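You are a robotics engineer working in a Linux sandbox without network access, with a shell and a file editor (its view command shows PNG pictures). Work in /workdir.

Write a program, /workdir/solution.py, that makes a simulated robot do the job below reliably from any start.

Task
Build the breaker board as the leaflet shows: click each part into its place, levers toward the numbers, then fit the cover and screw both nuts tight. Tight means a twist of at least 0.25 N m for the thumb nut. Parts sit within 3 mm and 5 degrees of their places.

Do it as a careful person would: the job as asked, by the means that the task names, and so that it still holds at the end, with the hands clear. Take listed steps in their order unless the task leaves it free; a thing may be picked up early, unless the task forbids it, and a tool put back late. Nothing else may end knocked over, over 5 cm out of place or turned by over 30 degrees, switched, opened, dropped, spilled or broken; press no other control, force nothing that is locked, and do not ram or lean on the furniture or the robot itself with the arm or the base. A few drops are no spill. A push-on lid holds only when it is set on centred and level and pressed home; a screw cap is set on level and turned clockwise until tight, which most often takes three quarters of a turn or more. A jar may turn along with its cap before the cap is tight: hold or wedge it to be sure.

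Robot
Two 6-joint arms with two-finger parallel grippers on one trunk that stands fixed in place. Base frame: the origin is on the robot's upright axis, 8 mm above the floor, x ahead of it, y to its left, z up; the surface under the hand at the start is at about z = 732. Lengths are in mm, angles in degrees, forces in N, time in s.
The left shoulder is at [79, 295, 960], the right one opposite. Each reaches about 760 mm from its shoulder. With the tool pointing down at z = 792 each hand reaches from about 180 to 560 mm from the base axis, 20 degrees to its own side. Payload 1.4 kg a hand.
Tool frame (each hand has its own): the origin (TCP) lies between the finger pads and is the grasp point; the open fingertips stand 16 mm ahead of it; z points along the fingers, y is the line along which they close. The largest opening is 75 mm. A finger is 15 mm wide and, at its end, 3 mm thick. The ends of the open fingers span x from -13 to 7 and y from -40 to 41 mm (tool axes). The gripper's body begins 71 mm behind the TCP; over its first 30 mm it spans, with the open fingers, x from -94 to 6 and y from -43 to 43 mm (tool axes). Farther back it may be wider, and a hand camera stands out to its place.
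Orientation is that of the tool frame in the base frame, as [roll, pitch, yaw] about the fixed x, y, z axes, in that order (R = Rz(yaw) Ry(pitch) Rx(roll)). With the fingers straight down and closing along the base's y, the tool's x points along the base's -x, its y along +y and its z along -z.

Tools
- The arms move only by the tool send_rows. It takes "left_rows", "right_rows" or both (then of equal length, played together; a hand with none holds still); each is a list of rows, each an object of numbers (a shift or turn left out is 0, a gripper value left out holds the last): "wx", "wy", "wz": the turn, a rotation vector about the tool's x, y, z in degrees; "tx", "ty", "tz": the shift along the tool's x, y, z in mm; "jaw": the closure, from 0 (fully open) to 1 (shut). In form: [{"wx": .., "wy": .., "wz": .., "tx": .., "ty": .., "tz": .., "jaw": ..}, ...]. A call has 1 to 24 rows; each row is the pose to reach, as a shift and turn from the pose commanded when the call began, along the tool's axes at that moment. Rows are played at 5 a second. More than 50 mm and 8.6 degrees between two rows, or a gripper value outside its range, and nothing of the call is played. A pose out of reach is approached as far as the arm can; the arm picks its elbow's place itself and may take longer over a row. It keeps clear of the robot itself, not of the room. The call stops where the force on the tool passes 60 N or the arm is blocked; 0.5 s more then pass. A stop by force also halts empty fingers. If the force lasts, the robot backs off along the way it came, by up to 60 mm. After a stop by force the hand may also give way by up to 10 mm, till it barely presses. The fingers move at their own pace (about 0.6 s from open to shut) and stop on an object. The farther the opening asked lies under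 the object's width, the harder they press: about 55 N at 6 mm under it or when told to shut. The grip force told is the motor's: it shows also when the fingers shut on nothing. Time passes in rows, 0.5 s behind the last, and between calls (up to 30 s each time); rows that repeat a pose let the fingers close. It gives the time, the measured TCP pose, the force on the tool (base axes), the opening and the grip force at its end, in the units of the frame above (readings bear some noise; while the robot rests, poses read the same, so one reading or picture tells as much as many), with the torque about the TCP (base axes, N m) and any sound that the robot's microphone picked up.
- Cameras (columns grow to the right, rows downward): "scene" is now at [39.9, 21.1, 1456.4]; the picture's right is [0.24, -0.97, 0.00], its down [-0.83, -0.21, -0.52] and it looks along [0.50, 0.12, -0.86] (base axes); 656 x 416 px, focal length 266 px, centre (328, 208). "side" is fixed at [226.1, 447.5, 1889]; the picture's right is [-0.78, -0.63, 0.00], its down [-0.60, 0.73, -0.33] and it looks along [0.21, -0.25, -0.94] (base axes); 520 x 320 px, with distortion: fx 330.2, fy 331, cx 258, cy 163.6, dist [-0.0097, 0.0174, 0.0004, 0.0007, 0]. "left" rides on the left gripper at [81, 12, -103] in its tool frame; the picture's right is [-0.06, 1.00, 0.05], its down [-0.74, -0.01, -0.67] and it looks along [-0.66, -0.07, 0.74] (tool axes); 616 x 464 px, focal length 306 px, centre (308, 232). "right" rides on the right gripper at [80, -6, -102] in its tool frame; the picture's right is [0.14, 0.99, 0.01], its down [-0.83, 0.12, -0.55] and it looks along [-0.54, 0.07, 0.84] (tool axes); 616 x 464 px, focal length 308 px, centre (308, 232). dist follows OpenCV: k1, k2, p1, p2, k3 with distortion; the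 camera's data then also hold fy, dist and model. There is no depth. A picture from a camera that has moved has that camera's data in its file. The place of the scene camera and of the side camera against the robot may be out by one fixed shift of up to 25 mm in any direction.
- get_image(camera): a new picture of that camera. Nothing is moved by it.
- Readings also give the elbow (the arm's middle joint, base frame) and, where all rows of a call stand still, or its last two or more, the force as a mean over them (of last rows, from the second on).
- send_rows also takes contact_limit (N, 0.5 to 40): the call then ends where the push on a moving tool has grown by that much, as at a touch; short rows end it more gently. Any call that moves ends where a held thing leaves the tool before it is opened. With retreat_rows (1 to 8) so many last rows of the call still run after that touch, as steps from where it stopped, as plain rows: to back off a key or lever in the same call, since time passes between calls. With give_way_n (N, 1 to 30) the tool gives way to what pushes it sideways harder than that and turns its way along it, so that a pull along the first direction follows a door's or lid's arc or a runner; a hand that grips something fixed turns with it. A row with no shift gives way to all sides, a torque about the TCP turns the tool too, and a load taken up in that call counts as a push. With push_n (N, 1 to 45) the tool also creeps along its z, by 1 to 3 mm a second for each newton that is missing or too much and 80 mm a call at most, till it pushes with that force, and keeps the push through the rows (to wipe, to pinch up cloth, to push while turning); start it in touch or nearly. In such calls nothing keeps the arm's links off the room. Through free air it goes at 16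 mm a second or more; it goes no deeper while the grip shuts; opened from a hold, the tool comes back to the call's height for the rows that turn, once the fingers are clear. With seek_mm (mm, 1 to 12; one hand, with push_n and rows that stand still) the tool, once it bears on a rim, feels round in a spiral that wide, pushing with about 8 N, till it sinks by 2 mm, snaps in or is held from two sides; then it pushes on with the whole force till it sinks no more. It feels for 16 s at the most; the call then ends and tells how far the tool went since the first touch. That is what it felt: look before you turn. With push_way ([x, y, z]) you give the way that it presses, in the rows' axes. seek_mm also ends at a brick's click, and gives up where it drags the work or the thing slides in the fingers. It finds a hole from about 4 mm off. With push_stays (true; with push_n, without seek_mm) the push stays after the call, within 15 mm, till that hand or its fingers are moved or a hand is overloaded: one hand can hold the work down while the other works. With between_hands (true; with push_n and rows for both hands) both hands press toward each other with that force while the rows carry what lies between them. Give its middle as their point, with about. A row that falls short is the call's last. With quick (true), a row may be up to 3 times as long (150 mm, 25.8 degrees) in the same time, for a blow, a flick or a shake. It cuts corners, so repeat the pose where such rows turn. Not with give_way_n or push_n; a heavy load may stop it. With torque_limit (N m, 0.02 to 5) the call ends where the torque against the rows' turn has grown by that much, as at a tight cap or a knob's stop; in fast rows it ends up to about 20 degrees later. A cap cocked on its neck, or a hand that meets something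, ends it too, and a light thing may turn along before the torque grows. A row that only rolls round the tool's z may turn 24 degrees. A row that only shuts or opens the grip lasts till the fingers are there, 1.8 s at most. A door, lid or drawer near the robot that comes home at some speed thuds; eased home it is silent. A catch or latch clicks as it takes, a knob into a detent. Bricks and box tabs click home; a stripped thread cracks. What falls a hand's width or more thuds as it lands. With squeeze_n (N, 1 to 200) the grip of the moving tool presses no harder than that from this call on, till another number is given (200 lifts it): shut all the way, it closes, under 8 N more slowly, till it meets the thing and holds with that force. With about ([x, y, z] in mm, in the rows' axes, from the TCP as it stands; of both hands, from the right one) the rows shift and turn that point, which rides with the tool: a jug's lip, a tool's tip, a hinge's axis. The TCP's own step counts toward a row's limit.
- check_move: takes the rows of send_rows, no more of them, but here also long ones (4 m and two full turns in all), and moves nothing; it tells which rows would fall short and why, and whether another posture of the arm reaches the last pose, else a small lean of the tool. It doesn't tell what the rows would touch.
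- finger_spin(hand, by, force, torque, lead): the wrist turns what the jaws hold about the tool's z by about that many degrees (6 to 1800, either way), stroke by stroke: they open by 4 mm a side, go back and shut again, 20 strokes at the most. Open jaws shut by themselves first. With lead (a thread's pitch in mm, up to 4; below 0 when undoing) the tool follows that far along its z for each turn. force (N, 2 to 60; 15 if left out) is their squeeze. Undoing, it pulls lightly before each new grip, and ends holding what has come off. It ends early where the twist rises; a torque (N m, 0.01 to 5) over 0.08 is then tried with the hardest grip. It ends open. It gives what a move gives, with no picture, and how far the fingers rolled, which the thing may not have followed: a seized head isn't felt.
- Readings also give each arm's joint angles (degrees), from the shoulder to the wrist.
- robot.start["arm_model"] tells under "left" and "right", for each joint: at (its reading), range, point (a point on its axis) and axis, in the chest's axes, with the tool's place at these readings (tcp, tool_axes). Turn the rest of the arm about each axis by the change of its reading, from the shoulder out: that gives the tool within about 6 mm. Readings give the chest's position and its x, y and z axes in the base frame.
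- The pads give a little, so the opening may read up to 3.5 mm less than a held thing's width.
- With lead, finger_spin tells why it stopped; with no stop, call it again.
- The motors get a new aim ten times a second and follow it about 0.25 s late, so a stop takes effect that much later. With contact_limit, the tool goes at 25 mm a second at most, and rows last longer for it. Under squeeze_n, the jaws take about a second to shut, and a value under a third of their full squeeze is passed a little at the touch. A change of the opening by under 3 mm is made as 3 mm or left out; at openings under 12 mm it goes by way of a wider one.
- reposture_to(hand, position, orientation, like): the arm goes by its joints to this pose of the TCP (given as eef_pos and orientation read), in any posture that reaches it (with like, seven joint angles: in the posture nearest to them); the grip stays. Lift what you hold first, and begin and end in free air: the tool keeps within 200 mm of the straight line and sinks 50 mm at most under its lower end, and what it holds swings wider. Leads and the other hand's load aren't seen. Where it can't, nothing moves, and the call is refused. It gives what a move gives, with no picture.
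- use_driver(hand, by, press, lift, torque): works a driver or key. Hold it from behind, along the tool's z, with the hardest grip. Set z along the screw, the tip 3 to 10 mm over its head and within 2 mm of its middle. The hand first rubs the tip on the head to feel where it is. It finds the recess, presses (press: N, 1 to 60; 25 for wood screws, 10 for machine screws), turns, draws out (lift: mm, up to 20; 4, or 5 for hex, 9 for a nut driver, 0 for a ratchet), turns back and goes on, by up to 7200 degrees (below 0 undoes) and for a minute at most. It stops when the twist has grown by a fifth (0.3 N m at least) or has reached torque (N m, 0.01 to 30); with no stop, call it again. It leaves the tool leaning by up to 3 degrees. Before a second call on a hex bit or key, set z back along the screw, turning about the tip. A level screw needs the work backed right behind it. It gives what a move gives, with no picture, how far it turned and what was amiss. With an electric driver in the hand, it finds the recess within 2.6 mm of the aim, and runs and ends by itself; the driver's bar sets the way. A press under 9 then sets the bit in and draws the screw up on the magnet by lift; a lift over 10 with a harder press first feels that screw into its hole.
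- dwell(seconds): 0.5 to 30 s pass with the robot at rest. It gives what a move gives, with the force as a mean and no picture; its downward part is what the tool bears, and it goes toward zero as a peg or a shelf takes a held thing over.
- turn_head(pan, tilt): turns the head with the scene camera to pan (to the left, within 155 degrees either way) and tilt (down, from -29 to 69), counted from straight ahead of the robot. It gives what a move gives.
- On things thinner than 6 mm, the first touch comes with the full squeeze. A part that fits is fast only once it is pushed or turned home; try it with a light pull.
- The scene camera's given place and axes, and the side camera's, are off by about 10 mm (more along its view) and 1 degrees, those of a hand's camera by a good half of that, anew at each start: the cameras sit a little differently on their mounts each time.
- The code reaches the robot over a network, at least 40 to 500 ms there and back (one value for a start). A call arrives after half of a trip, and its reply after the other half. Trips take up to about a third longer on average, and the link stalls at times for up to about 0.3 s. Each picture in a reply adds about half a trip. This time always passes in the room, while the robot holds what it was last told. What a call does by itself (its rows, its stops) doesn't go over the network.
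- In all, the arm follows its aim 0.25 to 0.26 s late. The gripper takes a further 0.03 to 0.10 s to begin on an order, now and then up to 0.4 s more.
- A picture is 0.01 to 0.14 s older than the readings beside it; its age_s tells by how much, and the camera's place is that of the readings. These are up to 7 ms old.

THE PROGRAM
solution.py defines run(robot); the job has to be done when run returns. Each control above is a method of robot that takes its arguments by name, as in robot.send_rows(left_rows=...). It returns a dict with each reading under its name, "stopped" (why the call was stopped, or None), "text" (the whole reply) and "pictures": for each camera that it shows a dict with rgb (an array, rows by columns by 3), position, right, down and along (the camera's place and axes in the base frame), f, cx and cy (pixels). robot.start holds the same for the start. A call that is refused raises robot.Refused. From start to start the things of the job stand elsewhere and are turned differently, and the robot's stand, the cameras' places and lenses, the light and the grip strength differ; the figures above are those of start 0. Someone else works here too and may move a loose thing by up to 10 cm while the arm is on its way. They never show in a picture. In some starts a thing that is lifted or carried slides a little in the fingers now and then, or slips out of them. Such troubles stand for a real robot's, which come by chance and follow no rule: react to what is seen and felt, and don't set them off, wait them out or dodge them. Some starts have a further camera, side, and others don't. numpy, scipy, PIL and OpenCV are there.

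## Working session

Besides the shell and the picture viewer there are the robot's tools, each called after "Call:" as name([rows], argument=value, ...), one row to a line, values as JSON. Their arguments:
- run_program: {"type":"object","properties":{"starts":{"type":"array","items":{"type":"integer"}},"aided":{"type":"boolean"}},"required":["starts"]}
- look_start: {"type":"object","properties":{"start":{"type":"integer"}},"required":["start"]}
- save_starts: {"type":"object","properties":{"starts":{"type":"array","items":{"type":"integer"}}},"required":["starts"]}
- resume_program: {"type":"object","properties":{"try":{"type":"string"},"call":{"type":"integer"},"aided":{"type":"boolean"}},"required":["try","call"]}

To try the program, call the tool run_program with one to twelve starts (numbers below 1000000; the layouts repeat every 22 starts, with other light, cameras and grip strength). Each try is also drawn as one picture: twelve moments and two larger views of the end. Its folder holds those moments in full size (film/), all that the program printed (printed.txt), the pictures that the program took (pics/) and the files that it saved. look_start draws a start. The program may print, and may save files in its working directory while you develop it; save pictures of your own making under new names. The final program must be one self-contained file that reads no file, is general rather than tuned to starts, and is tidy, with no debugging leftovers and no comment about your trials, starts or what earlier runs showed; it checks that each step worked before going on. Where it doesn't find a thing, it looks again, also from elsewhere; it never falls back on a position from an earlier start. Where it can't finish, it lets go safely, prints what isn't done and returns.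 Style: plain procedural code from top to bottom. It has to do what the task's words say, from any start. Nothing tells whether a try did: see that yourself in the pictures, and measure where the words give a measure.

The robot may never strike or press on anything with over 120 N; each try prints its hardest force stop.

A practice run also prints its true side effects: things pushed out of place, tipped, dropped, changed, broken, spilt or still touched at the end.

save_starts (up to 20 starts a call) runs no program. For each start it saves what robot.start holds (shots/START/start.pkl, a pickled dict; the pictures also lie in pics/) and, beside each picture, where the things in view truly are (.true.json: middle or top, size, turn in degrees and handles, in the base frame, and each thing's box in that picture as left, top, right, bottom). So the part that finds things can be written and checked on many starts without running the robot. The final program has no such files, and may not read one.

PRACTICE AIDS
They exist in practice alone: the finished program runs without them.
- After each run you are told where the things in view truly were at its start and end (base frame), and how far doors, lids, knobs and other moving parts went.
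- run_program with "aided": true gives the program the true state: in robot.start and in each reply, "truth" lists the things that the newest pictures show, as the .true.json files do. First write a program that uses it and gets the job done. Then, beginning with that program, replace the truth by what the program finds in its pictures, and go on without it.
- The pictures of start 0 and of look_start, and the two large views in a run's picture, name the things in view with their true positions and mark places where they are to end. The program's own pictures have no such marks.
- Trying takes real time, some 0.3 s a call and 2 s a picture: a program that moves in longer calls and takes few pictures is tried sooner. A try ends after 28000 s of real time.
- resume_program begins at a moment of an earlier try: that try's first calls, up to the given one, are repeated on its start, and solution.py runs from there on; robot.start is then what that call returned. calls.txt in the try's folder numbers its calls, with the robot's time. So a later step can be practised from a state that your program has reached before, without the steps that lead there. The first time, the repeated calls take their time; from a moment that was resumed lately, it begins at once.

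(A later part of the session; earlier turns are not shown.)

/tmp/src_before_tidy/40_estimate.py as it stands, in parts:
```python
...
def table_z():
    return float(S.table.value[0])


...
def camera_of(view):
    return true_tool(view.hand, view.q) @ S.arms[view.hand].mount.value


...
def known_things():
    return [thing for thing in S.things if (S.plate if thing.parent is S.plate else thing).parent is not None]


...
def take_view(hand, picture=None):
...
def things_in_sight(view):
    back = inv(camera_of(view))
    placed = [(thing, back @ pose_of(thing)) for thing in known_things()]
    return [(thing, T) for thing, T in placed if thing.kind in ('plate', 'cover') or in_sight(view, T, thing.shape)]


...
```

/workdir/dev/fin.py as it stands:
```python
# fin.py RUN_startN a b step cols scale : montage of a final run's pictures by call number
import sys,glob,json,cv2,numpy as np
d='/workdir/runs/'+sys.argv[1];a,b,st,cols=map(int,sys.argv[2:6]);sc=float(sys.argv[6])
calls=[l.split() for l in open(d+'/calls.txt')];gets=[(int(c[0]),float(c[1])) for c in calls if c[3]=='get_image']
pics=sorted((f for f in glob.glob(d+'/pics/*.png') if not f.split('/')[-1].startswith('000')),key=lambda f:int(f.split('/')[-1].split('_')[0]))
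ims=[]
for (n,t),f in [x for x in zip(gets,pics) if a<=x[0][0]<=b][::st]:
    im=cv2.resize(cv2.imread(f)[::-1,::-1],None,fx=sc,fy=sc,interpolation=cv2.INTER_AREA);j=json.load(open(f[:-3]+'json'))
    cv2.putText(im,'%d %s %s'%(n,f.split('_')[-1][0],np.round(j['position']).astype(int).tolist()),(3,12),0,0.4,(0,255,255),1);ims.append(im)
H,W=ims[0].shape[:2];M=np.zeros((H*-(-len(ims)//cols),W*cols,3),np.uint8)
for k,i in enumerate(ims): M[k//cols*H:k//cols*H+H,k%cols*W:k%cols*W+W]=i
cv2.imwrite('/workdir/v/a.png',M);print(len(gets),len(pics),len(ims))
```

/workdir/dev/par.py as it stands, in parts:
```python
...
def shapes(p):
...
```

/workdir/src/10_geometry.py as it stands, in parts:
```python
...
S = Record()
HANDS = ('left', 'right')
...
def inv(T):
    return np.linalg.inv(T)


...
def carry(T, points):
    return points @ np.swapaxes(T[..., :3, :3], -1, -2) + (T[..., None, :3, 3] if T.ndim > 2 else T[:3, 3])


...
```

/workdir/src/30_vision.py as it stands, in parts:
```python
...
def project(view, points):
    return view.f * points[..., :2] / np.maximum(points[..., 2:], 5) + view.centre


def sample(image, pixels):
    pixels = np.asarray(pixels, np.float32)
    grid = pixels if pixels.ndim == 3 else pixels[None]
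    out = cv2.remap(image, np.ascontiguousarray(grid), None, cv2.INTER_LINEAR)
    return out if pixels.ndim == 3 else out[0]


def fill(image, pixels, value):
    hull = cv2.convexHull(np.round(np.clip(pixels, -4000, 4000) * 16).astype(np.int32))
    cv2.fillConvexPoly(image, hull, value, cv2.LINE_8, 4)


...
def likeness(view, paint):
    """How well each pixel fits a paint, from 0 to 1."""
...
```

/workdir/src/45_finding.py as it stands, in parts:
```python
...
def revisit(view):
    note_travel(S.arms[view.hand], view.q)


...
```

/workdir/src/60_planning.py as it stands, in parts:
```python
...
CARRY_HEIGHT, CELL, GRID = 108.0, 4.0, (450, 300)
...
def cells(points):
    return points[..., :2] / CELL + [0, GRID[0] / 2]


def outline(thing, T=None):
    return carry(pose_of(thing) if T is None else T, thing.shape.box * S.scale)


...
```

View /workdir/v/a.png

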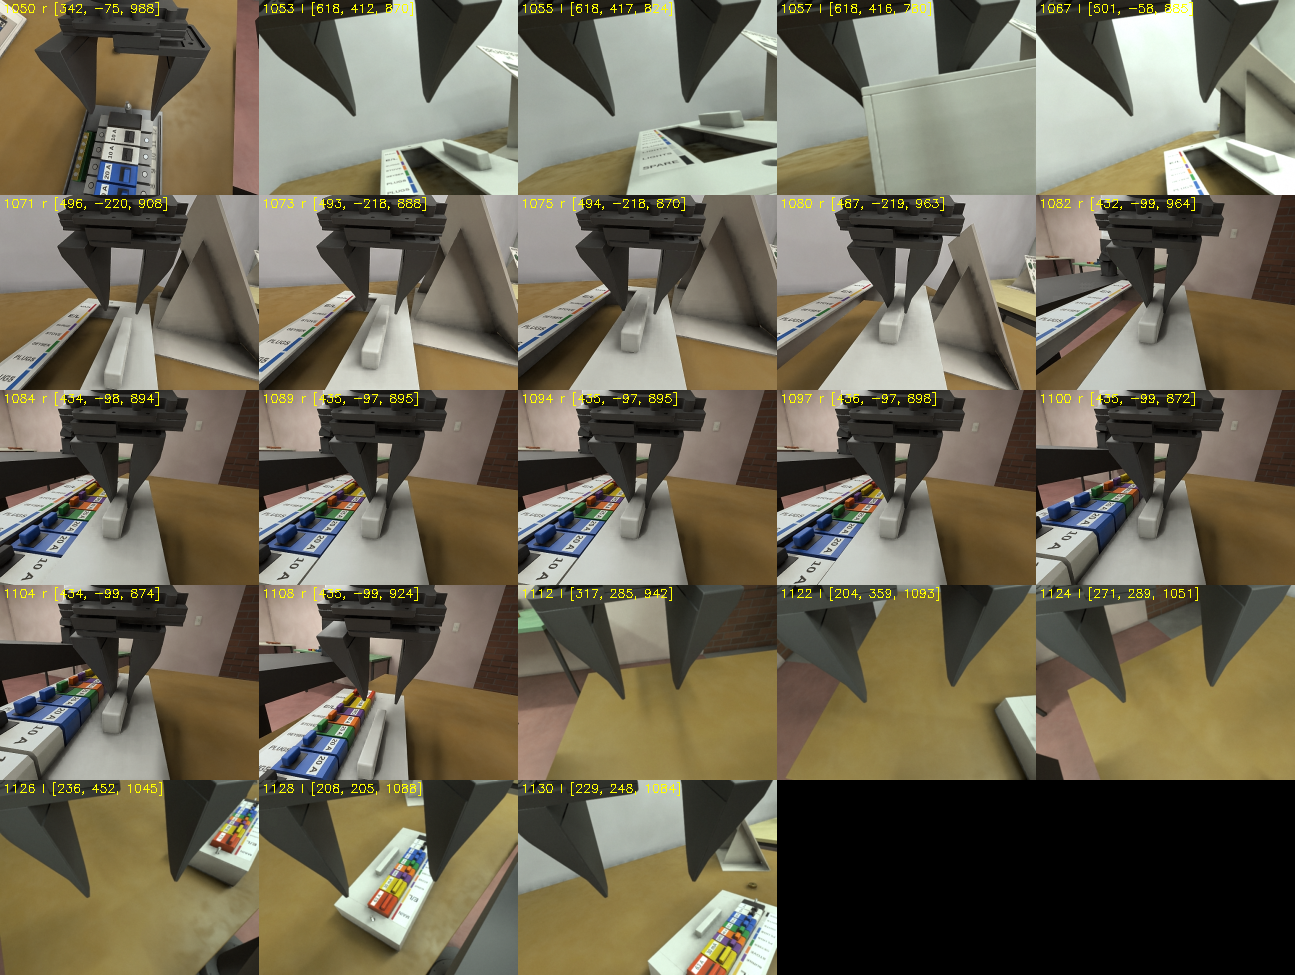

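```bash
cd /workdir && cat > dev/ends.py <<'EOF'
# ends.py runs... : first and last film frame blended, to see the leaflet stand
import sys,glob,cv2,numpy as np
ims=[]
for r in sys.argv[1:]:
    for d in sorted(glob.glob('/workdir/runs/%s_start*'%r)):
        f=sorted(glob.glob(d+'/film/*.png'))
        if not f: continue
        a,b=cv2.imread(f[0]),cv2.imread(f[-1]);H,W=a.shape[:2]
        im=cv2.resize(cv2.addWeighted(a,.4,b,.6,0)[:int(H*.6),int(W*.15):int(W*.85)],(216,116),interpolation=cv2.INTER_AREA)
        s=int(d.split('start')[-1]);cv2.putText(im,'%s %d L%d'%(r,s,s%22),(3,110),0,0.45,(0,255,255),1);ims.append(im)
cols=6;H,W=ims[0].shape[:2];M=np.zeros((H*-(-len(ims)//cols),W*cols,3),np.uint8)
for k,i in enumerate(ims): M[k//cols*H:k//cols*H+H,k%cols*W:k%cols*W+W]=i
cv2.imwrite('/workdir/v/b.png',M);print(len(ims))
EOF
python3 dev/ends.py 030 031 032 033 034 035 036 037 038 039; python3 dev/fin.py 039_start232307 1290 1480 3 5 0.4
```

```text
42
652 652 19
```

View /workdir/v/b.png

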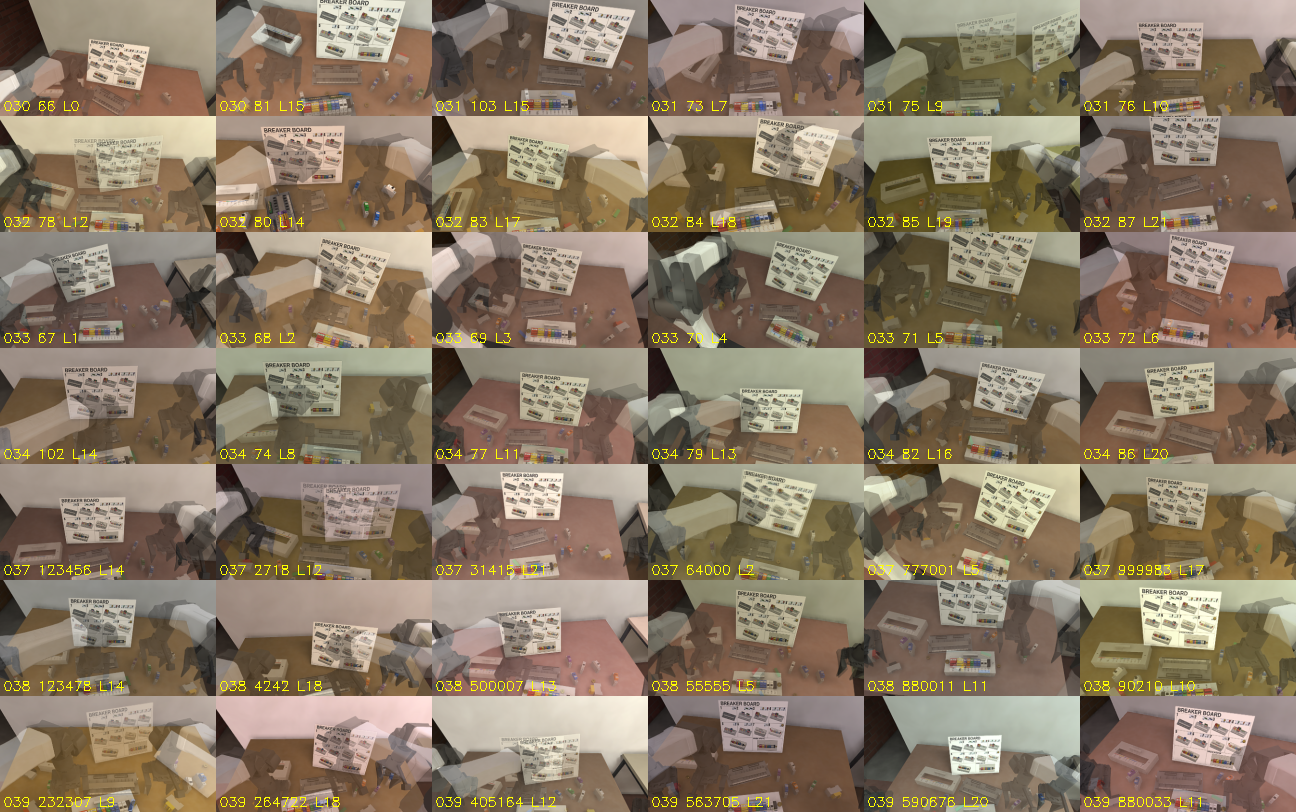

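View /workdir/v/a.png

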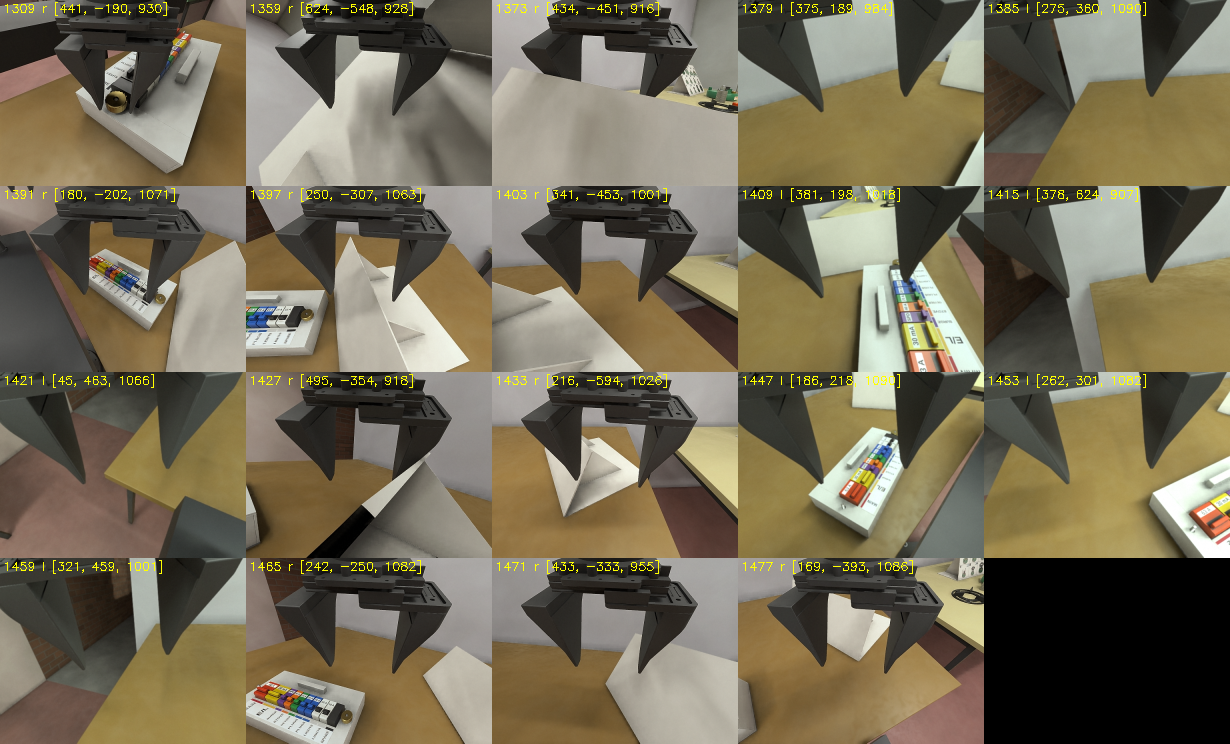

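```bash
cd /workdir; sed -n 22,86p src/30_vision.py; sed -n 150,268p src/40_estimate.py; sed -n 286,304p src/60_planning.py
```

```text
def sample(image, pixels):
    pixels = np.asarray(pixels, np.float32)
    grid = pixels if pixels.ndim == 3 else pixels[None]
    out = cv2.remap(image, np.ascontiguousarray(grid), None, cv2.INTER_LINEAR)
    return out if pixels.ndim == 3 else out[0]


def fill(image, pixels, value):
    hull = cv2.convexHull(np.round(np.clip(pixels, -4000, 4000) * 16).astype(np.int32))
    cv2.fillConvexPoly(image, hull, value, cv2.LINE_8, 4)


def learn_table(view, where):
    chosen = (where > 0) & (np.abs(wrap(view.hue - 32)) < 35) & (view.saturation > 0.12)
    if chosen.sum() > 500:
        hue, saturation, value = (layer[chosen][::7] for layer in (view.hue, view.saturation, view.value))
        view.table = (float(np.median(wrap(hue))), float(np.median(saturation)), float(np.median(value)))
    view.maps = {}


def likeness(view, paint):
    """How well each pixel fits a paint, from 0 to 1."""
    if paint in view.maps:
        return view.maps[paint]
    name, sat = PAINTS[paint], view.saturation
    table_hue, table_sat, table_value = view.table
    light = view.value / table_value

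    def tint(hue, width, pale, full):
        return ramp(np.abs(wrap(view.hue - hue)), width + 7, width) * ramp(sat, pale, full)

    strong = max(table_sat + 0.08, 0.46)
    plain = ramp(sat * ramp(np.abs(wrap(view.hue - table_hue)), 90, 40), 0.75 * table_sat, 0.35 * table_sat)
    plain = plain * ramp(sat, 0.40, 0.24)
    if name == 'table':
        out = tint(table_hue, 22, 0.35 * table_sat, 0.75 * table_sat) * ramp(sat, table_sat + 0.3, table_sat + 0.14)
    elif name == 'grey':
        out = plain * ramp(light, 0.42, 0.65)
    elif name == 'white':
        out = plain * ramp(light, 0.5, 1.35)
    elif name == 'slate':
        out = plain * ramp(light, 0.3, 0.6)
    elif name == 'steel':
        out = plain * ramp(light, 0.25, 0.5)
    elif name == 'black':
        out = ramp(light, 0.75, 0.4) * ramp(sat * light, 0.17, 0.08)
    elif name in ('brass', 'brass top'):
        out = tint(42, 24, 0.2, 0.35) * ramp(sat * view.hue - table_sat * table_hue, -9, 10)
    elif name == 'hole':
        out = ramp(view.value / (cv2.morphologyEx(view.value, cv2.MORPH_CLOSE, np.ones((21, 21))) + 1), 1.15, 0.6)
    else:
        out = tint(*{'red': (0, 15, strong, strong + 0.14), 'orange': (22, 8, strong, strong + 0.16),
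                     'yellow': (48, 11, strong, strong + 0.16), 'green': (132, 30, 0.22, 0.4),
                     'blue': (222, 17, 0.3, 0.48), 'purple': (269, 19, 0.24, 0.4)}[name])
    view.maps[paint] = out.astype(np.float32)
    return view.maps[paint]


def soft_likeness(view, paint, blur):
    if (paint, blur) not in view.maps:
        width = (2 * blur + 1,) * 2
        view.maps[paint, blur] = cv2.blur(cv2.blur(likeness(view, paint), width), width)
    return view.maps[paint, blur]



def add_thing(kind):
    """A thing's number tells it from its twin; its parent is the table, a hand, the plate, or None while it is lost."""
    S.things.append(Record(number=len(S.things), kind=kind, shape=S.shapes[kind], parent=None, tried=0.0, fast=False,
                           place=add_unknown(np.eye(4), np.ones(6))))


def known_things():
    return [thing for thing in S.things if (S.plate if thing.parent is S.plate else thing).parent is not None]


def fitted_parts():
    return [thing for thing in S.things if thing.parent is S.plate]


def part_at(kind, x):
    return next((part for part in fitted_parts() if part.kind == kind and abs(part.place.value[0, 3] - x * S.scale) < 9), None)


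# ---------------------------------------------------------------- looking

def take_view(hand, picture=None):
    arm = S.arms[hand]
    picture = picture or listen(S.robot.get_image(camera=hand))['pictures'][hand]
    body = np.median(picture['rgb'][-24:, 150:450].reshape(-1, 3), 0) + 1.0
    arm.casts.append(body / body.mean())
    view = make_view(picture, np.median(arm.casts[:12], 0))
    view.hand, view.q, view.fits = hand, arm.q, []
    mask_grippers(view)
    learn_table(view, view.free)
    return view


def mask_grippers(view):
    for hand in HANDS:
        T = inv(camera_of(view)) @ tool_of(hand)
        for hull in gripper_hulls(S.arms[hand].gap):
            points = carry(T, hull)
            if points[:, 2].min() > 5:
                fill(view.free, project(view, points), 0)
    margin = int(np.clip(5 + 8 * np.sqrt(S.doubt[(S.arms[view.hand].mount.at[0],) * 2]), 5, 35)) | 1
    view.free = cv2.erode(view.free, np.ones((margin, margin)))


def learn_mount(view):
    """Finds how the camera truly sits, by the hand's own open fingers."""
    bare = Record(**{**vars(view), 'free': np.ones_like(view.free)})
    frame, shape = seen_from(view, view.hand), finger_shape(S.arms[view.hand].gap)
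    shape.edges[:, :3] /= S.scale
    fit = fit_shape(bare, shape, frame[0], doubt_of(frame) + 4 * FIT_FLOOR, good=0.9)
    if fit is not None and fit.match > 0.7:
        view.fits.append((view.hand, fit))
        learn_fit(frame, fit, 0.5)


def in_sight(view, T, shape):
    points = carry(T, np.r_[shape.box, [shape.middle]] * S.scale)
    return ((points[:, 2] > 30) & (np.abs(project(view, points) - view.centre) < view.centre).all(1)).any()


def well_in_sight(view, thing):
    T = inv(camera_of(view)) @ pose_of(thing)
    shown = visible_edges(view, thing.shape, T, hiding(view, thing, T))
    return len(shown.rows) > 0.8 * len(facing_edges(thing.shape, inv(T)[:3, 3] / S.scale)[0])


def things_in_sight(view):
    back = inv(camera_of(view))
    placed = [(thing, back @ pose_of(thing)) for thing in known_things()]
    return [(thing, T) for thing, T in placed if thing.kind in ('plate', 'cover') or in_sight(view, T, thing.shape)]


def hiding(view, thing, T):
    """Shapes and poses of the other things that may stand before one at the pose T in the camera's frame."""
    def cone(shape, place):
        middle = carry(place, shape.middle * S.scale)
        return unit(middle), np.arcsin(min(1, S.scale * size(shape.box[0] - shape.middle) / size(middle)))
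    way, width = cone(thing.shape, T)
    cones = [(other.shape, place, *cone(other.shape, place)) for other, place in things_in_sight(view) if other is not thing]
    return [(shape, place) for shape, place, to, half in cones if np.arccos(min(1, to @ way)) < width + half]


def match_thing(view, thing):
    frame = seen_from(view, thing)
    return fit_shape(view, thing.shape, frame[0], 2 * doubt_of(frame) + 9 * FIT_FLOOR, hiding(view, thing, frame[0]))


def convincing(fit, least=0.43):
    return fit is not None and fit.count > 12 and fit.match > least + 2 / fit.count + 0.008 * fit.strain and fit.strain < 30


def track(view, thing, least=0.43):
    """Refines the estimate by a thing that is where it was thought to be; tells whether it is (None: too little shows)."""
    fit = match_thing(view, thing)
    note_fit(view, thing, fit, convincing(fit, least))  #DEV
    if not convincing(fit, least):
        return None if fit is None or fit.count < 30 else False
    learn_fit(seen_from(view, thing), fit, 0.4)
    return True


def look(hand, wanted=(), landmarks=2):
    """Takes a picture and refines the estimate by the wanted things and by a few more."""
    view = take_view(hand)
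    view.table = np.multiply(view.table, [1, 1, SHADE])
    near = sorted(things_in_sight(view), key=lambda item: size(item[1][:3, 3]) - 150 * (item[0].kind == 'plate'))
    for thing, _ in near[:landmarks + 3]:
        if landmarks and thing.kind != 'nut' and thing.parent not in HANDS and thing not in wanted:
            landmarks -= bool(track(view, thing))
    view.found = [thing for thing in wanted if track(view, thing)]
    return view
        costs = (costs[live] + tightness((balls[..., 2] - radii).min(1) - table_z() - 5)
                 + tightness(clearance(balls, radii, blocks_of(thing.shape, T)) + 3)
                 + np.max([tightness(clearance(balls + part * way, radii, blocks)) for part in (0, 0.33, 0.67, 1)], 0))
        if costs.min() < best.cost:
            i = live[costs.argmin()]
            best = Record(thing=thing, hand=hand, grip=None, hold=inv(T) @ placed[i], tip=tips[i], way=way, cost=costs.min())
    return best


def spot_for(hand, thing):
    """Where a hand can set down its load as it holds it."""
    before = np.full((2, len(grips_of(thing).costs)), np.inf)
    before[HANDS.index(hand), thing.grip] = 0
    blocks, options = obstacles(thing), []
    for rest, spots, costs in free_spots(thing):
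        for i in np.argsort(costs + rough_costs(thing, before, rest, spots))[:60]:
            options.append((costs[i] + grip_costs(thing, spots[i], blocks, before).min(), spots[i]))
    return min([(30.0, thing.origin)] + options, key=lambda option: option[0])[1]
```

```bash
cd /workdir && cat dev/lib.py dev/plan.py dev/pl.sh dev/surv.py; for r in 032_start78 037_start2718 031_start75; do grep "PLAN.*cover" runs/$r/log.txt runs/$r/*/log.txt 2>/dev/null | cut -c1-230; done; ls runs | wc -l; df -h /workdir | tail -1
```

```text
import glob,pickle,sys,os
os.environ['OMP_NUM_THREADS']=os.environ['OPENBLAS_NUM_THREADS']='1'
for f in sorted(glob.glob('/workdir/src/*.py'))+['/workdir/dev/hooks.py']: exec(compile(open(f).read(),f,'exec'))
def log(*a): print(*a)
def stream(fn):
    with open(fn,'rb') as f:
        while True:
            try: yield pickle.load(f)
            except Exception: return
def rundir(r): return sorted(glob.glob('/workdir/runs/%s*'%r))[0] if '_' not in r or 'start' not in r else '/workdir/runs/'+r
def read_pose(r,h): return pose(r[h+'_eef_pos'],Rotation.from_euler('xyz',r[h+'_orientation'],degrees=True).as_matrix())
S.shapes=make_shapes()
def restore(run,i):
    d=rundir(run);h,rec,st=pickle.load(open(d+'/p%04d.pkl'%i,'rb'));vars(S).update(st);S.grips={};S.lane=np.zeros(GRID,np.uint8)
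    for t in S.things: t.shape=S.shapes[t.kind]
    D.pics=i;D.truth=rec['truth'];return take_view(h,dict(rec['data'],rgb=cv2.imread(d+'/p%04d.jpg'%i)[...,::-1]))
FITS=[]
def note_fit(view,thing,fit,found):
    if fit is None: print('  fit',D.pics,thing.kind,None);return
    print('  fit',D.pics,thing.kind,'OK' if found else 'no','m%.2f n%d s%.1f'%(fit.match,fit.count,fit.strain),np.round(twist(inv(seen_from(view,thing)[0])@fit.T),1));FITS.append(fit)
def overlay(v,fits,k=2,crop=None):
    im=cv2.resize(cv2.convertScaleAbs(v.rgb[...,::-1],alpha=min(1.8,110/v.table[2])),None,fx=k,fy=k,interpolation=cv2.INTER_CUBIC)
    for f in fits:
        for p,w in zip(f.edges.pixel,f.weight): cv2.circle(im,tuple(np.int32(((p+.5)*k-.5)*16)),int(7*k),(0,255,0) if w>.15 else (0,0,255),-1,16,4)
    return im if crop is None else im[int(crop[1]*k):int(crop[3]*k),int(crop[0]*k):int(crop[2]*k)]
exec(open('/workdir/dev/lib.py').read())
import json
L=json.load(open('/workdir/dev/layouts.json'))
def setup(n):
    d=pickle.load(open(f'/workdir/shots/{n}/start.pkl','rb'));d['truth']=L[str(n)];begin(Record(start=d))
    p=[t for t in d['truth'] if 'plate' in t['name']][0];S.scale=p['size'][0]/300;S.size.value[:]=S.scale;S.table.value[:]=p['foot_top_z'][0]
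    from_truth();S.plate=the('plate');learn_ground()
def put(t,T): t.place.value=inv(pose_of('table'))@T
def tilt(t,p): return int(round(np.degrees(np.arccos(np.clip(-(pose_of(t)@grips_of(t).tools[p.grip])[2,2],-1,1)))))
def snap():
    im=np.full(GRID+(3,),60,np.uint8);im[S.ground>0]=(110,140,170);im[S.lane>0]//=2
    for t in S.things:
        c=dict(red=(0,0,220),yellow=(0,220,230),purple=(200,0,150),orange=(0,130,255),green=(0,170,0),blue=(220,60,0),white=(255,255,255),black=(0,0,0),plate=(130,130,130),cover=(220,220,220),nut=(0,200,255))[MODULES[t.kind][0] if t.kind in MODULES else BARS.get(t.kind,t.kind)]
        fill(im,cells(outline(t)),c)
    return im.transpose(1,0,2)[::-1,::-1][60:270,40:410]
OUT=[];D.long=False;D.most=0
def log(*a):
    if a[0]=='PLAN' and not('!' in a[1] and int(a[1].split(':')[1].split()[0])<10): OUT.append(a[1])
def checkpoint(*a): pass
def rake(hand,t,hold,tip,way): put(t,pose(way)@pose_of(t))
def draw(t,grips,end):
    put(t,end)
    if t is S.plate: OUT.append('|PLATE %s %.0f %s|'%(end[:2,3],bearing(end[:3,0]),[x.kind for x in things_in(S.lane)] or ''));ims.append(snap())
def pick(hand,t,grip): t.parent,t.grip,t.place.value=hand,grip,inv(grips_of(t).tools[grip])
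def put_down(hand,spot): t=load_of(hand);t.parent='table';put(t,spot)
def pass_over(giver,seats):
    t=load_of(giver);c,g,_=plan_passing(t,seats);OUT.append('(%.0f)'%c);pick(OTHER[giver],t,g)
def click_in(hand,seat): t=load_of(hand);g=grips_of(t).tools[t.grip];OUT.append("%s%.0f/%.0f"%(hand[0],carry(g,np.array([0,0,8]))[0],np.degrees(np.arcsin(g[0,2]))));t.parent,t.place.value,t.fast=S.plate,seat,True;return True
thread_on=click_in;tighten=lambda t:True;ims=[]
def whole():
    try:
        S.drag=plan_drag();persist(bring_plate)
        for k,x in STEPS: persist(advance)
    except Setback as e: OUT.append('FAIL '+str(e));ims.append(snap())
if __name__=='__main__':
  for n in map(int,sys.argv[2:]):
    setup(n);t0=time.time();OUT.clear();whole();print('%d:'%n,' '.join(OUT),'%.0fs'%(time.time()-t0),flush=True)
  ims+=[ims[0]*0]*(-len(ims)%4);cv2.imwrite(sys.argv[1],np.vstack([np.hstack(ims[i:i+4]) for i in range(0,len(ims),4)]))
(python3 dev/plan.py v/a.png 0 1 2 3 4 5 6 7 8 9 10 & python3 dev/plan.py v/b.png 11 12 13 14 15 16 17 18 19 20 21; wait) 2>&1 | sort -n | cut -c1-420
exec(open('/workdir/dev/lib.py').read())
import json
def note_fit(*a): pass
G=[]
def note_guess(view,thing,f): G.append((view,thing,f))
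def replay(d,n=8):
    views=[]
    for i in range(1,n+1):
        h,rec,st=pickle.load(open(d+'/p%04d.pkl'%i,'rb'))
        if i==1:
            vars(S).update(st);S.grips={};S.lane=np.zeros(GRID,np.uint8)
            S.ground=None;S.things.sort(key=lambda t:KIT.index(t.kind))
            for u in S.unknowns:
                if not hasattr(u,'first'): u.first=u.value;u.doubts=np.sqrt(np.diag(S.doubt)[u.at])
            for t in S.things: t.shape=S.shapes[t.kind]
        for k in HANDS: note_travel(S.arms[k],st['arms'][k].q);S.arms[k].gap=st['arms'][k].gap
        v=take_view(h,dict(rec['data'],rgb=cv2.imread(d+'/p%04d.jpg'%i)[...,::-1]));v.i=i;learn_mount(v);v.free=np.ones_like(v.free);mask_grippers(v);views.append(v)
    return views
def tile(v,f,txt,c=None,w=None):
    if c is None: c=(f.edges.pixel.max(0)+f.edges.pixel.min(0))/2;w=np.ptp(f.edges.pixel,axis=0).max()
    w=int(w*1.3);k=150/w
    im=cv2.resize(cv2.getRectSubPix(cv2.convertScaleAbs(v.rgb[...,::-1],alpha=130/v.table[2]),(w,w),tuple(c)),(150,150),interpolation=cv2.INTER_CUBIC if k>1 else cv2.INTER_AREA)
    if hasattr(f,'edges'):
        for p,x in zip(f.edges.pixel,f.weight): cv2.circle(im,tuple(np.int32(((p-c)*k+74.5)*16)),10,(0,255,0) if x>.15 else (255,0,255),-1,16,4)
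    for i,l in enumerate(txt.split('|')): cv2.putText(im,l,(2,12+132*i),0,.4,(0,255,255))
    return im
def mont(ims,fn):
    if ims: ims=ims[:50];ims+=[ims[0]*0]*(-len(ims)%10);cv2.imwrite(fn,np.vstack([np.hstack(ims[i:i+10]) for i in range(0,len(ims),10)]))
if __name__=='__main__':
  ims=[]
  for d in sys.argv[2:]:
    t0=time.time();G.clear();views=replay(d);search(views,1.0)
    print(d,' '.join('%s%.2f'%(t.kind[:4],f.worth) for v,t,f in G),'%.0fs'%(time.time()-t0));against_truth(pickle.load(open(d+'/truth.pkl','rb')))
    ims+=[tile(v,f,'%s/%d %s|w%.2f m%.2f p%.2f'%(d.split('start')[1],v.i,t.kind,f.worth,f.match,f.paint)) for v,t,f in G if v and f.worth<1.09]
  mont(ims,sys.argv[1])
93
/dev/vda        252G   34G   48G  41% /
```

```bash
cd /workdir && grep -n -A6 "^def revisit\|^def camera_of" src/*.py | cut -c1-170; sed -n 17,34p dev/hooks.py | cut -c1-260; cat > dev/stand.py <<'EOF'
exec(open('/workdir/dev/lib.py').read())
def note_fit(*a): pass
def load(d):
    st=pickle.load(open(d+'/p0018.pkl','rb'))[2];vars(S).update(st);S.grips={};S.lane=np.zeros(GRID,np.uint8)
    for t in S.things: t.shape=S.shapes[t.kind]
    views=[]
    for i in range(1,17):
        h,rec,s=pickle.load(open(d+'/p%04d.pkl'%i,'rb'))
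        for k in HANDS: S.arms[k].q=s['arms'][k].q;S.arms[k].gap=s['arms'][k].gap
        views.append(take_view(h,dict(rec['data'],rgb=cv2.imread(d+'/p%04d.jpg'%i)[...,::-1])))
    return views
def top(im): return np.ascontiguousarray(im.transpose(1,0,2)[::-1,::-1][40:270,40:410])
def sheet(ims,c,fn='/workdir/v/a.png'):
    ims+=[ims[0]*0]*(-len(ims)%c);cv2.imwrite(fn,np.vstack([np.hstack(ims[i:i+c]) for i in range(0,len(ims),c)]))
if __name__=='__main__':
  ims=[]
  for r in sys.argv[1:]:
   for d in sorted(glob.glob('/workdir/runs/%s*'%r)):
    views=load(d);rows,columns=np.indices(GRID);points=np.stack([columns*CELL,(rows-GRID[0]/2)*CELL,np.full(GRID,table_z())],-1)
    seen=bare=white=0
    for view in views:
        revisit(view);o=view.free.copy()
        for t,T in things_in_sight(view): fill(o,project(view,outline(t,T)),0)
        px=project(view,carry(inv(camera_of(view)),points));sh=sample(cv2.erode(o,np.ones((9,9))),px)
        seen=seen+sh;bare=bare+sh*sample(likeness(view,0),px);white=white+sh*sample(likeness(view,1),px)
    im=np.uint8(255*np.stack([white/(seen+.01),np.minimum(seen,6)/12,bare/(seen+.01)],-1))
    for t in known_things(): fill(im,cells(outline(t)),(255,255,255))
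    im=cv2.resize(top(im),None,fx=.87,fy=.87);cv2.putText(im,'L%d'%(int(d.split('start')[1])%22),(3,190),0,.5,(0,255,255));ims.append(im)
  sheet(ims,4)
EOF
time python3 dev/stand.py 031 032 033
```

```text
src/40_estimate.py:107:def camera_of(view):
src/40_estimate.py-108-    return true_tool(view.hand, view.q) @ S.arms[view.hand].mount.value
src/40_estimate.py-109-
src/40_estimate.py-110-
src/40_estimate.py-111-def amend(change):
src/40_estimate.py-112-    for item in S.unknowns:
src/40_estimate.py-113-        item.value = item.value @ nudge(change[item.at]) if item.value.ndim == 2 else item.value + change[item.at]
--
src/45_finding.py:120:def revisit(view):
src/45_finding.py-121-    note_travel(S.arms[view.hand], view.q)
src/45_finding.py-122-
src/45_finding.py-123-
src/45_finding.py-124-def discover(views, thing, least=1.0, leaning=False):
src/45_finding.py-125-    """Searches pictures for a thing whose place isn't known; tells whether it is found."""
src/45_finding.py-126-    def gain(paint):
    def __init__(s,r): s.r=r;s.start=r.start;s.Refused=r.Refused
    def __getattr__(s,name):
        def call(**k):
            r=getattr(s.r,name)(**k);D.n+=1
            if name=='get_image':
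                D.pics+=1;D.truth=r.get('truth');p=r['pictures'][k['camera']]
                rec=dict(pic=D.pics,data={a:b for a,b in p.items() if a!='rgb'},truth=D.truth)
                cv2.imwrite('p%04d.jpg'%D.pics,p['rgb'][...,::-1],[cv2.IMWRITE_JPEG_QUALITY,97,cv2.IMWRITE_JPEG_SAMPLING_FACTOR,cv2.IMWRITE_JPEG_SAMPLING_FACTOR_444])
                with open('p%04d.pkl'%D.pics,'wb') as f: pickle.dump((k['camera'],rec,{a:b for a,b in vars(S).items() if a not in('robot','shapes','reply','grips','first_views','turns','ground','lane','pairs','drag')}),f)
            else:
                with open('calls.pkl','ab') as f: pickle.dump(dict(n=D.n,name=name,args=k,reply={a:b for a,b in r.items() if a not in('pictures','truth')},aim={h:S.arms[h].aim for h in HANDS}),f)
            return r
        return call
def from_truth():
    for t in S.robot.start['truth']:
        thing=[x for x in lost_things() if x.kind==kind_of(t['name'])][0];T=truth_pose(t);assign(thing,'table',T,level_doubt(thing,T,1.5,1.5,.3))
def the(kind,i=0): return [t for t in S.things if t.kind==kind][i]
def brief(r):
real	0m11.183s
user	0m10.839s
sys	0m0.695s
```

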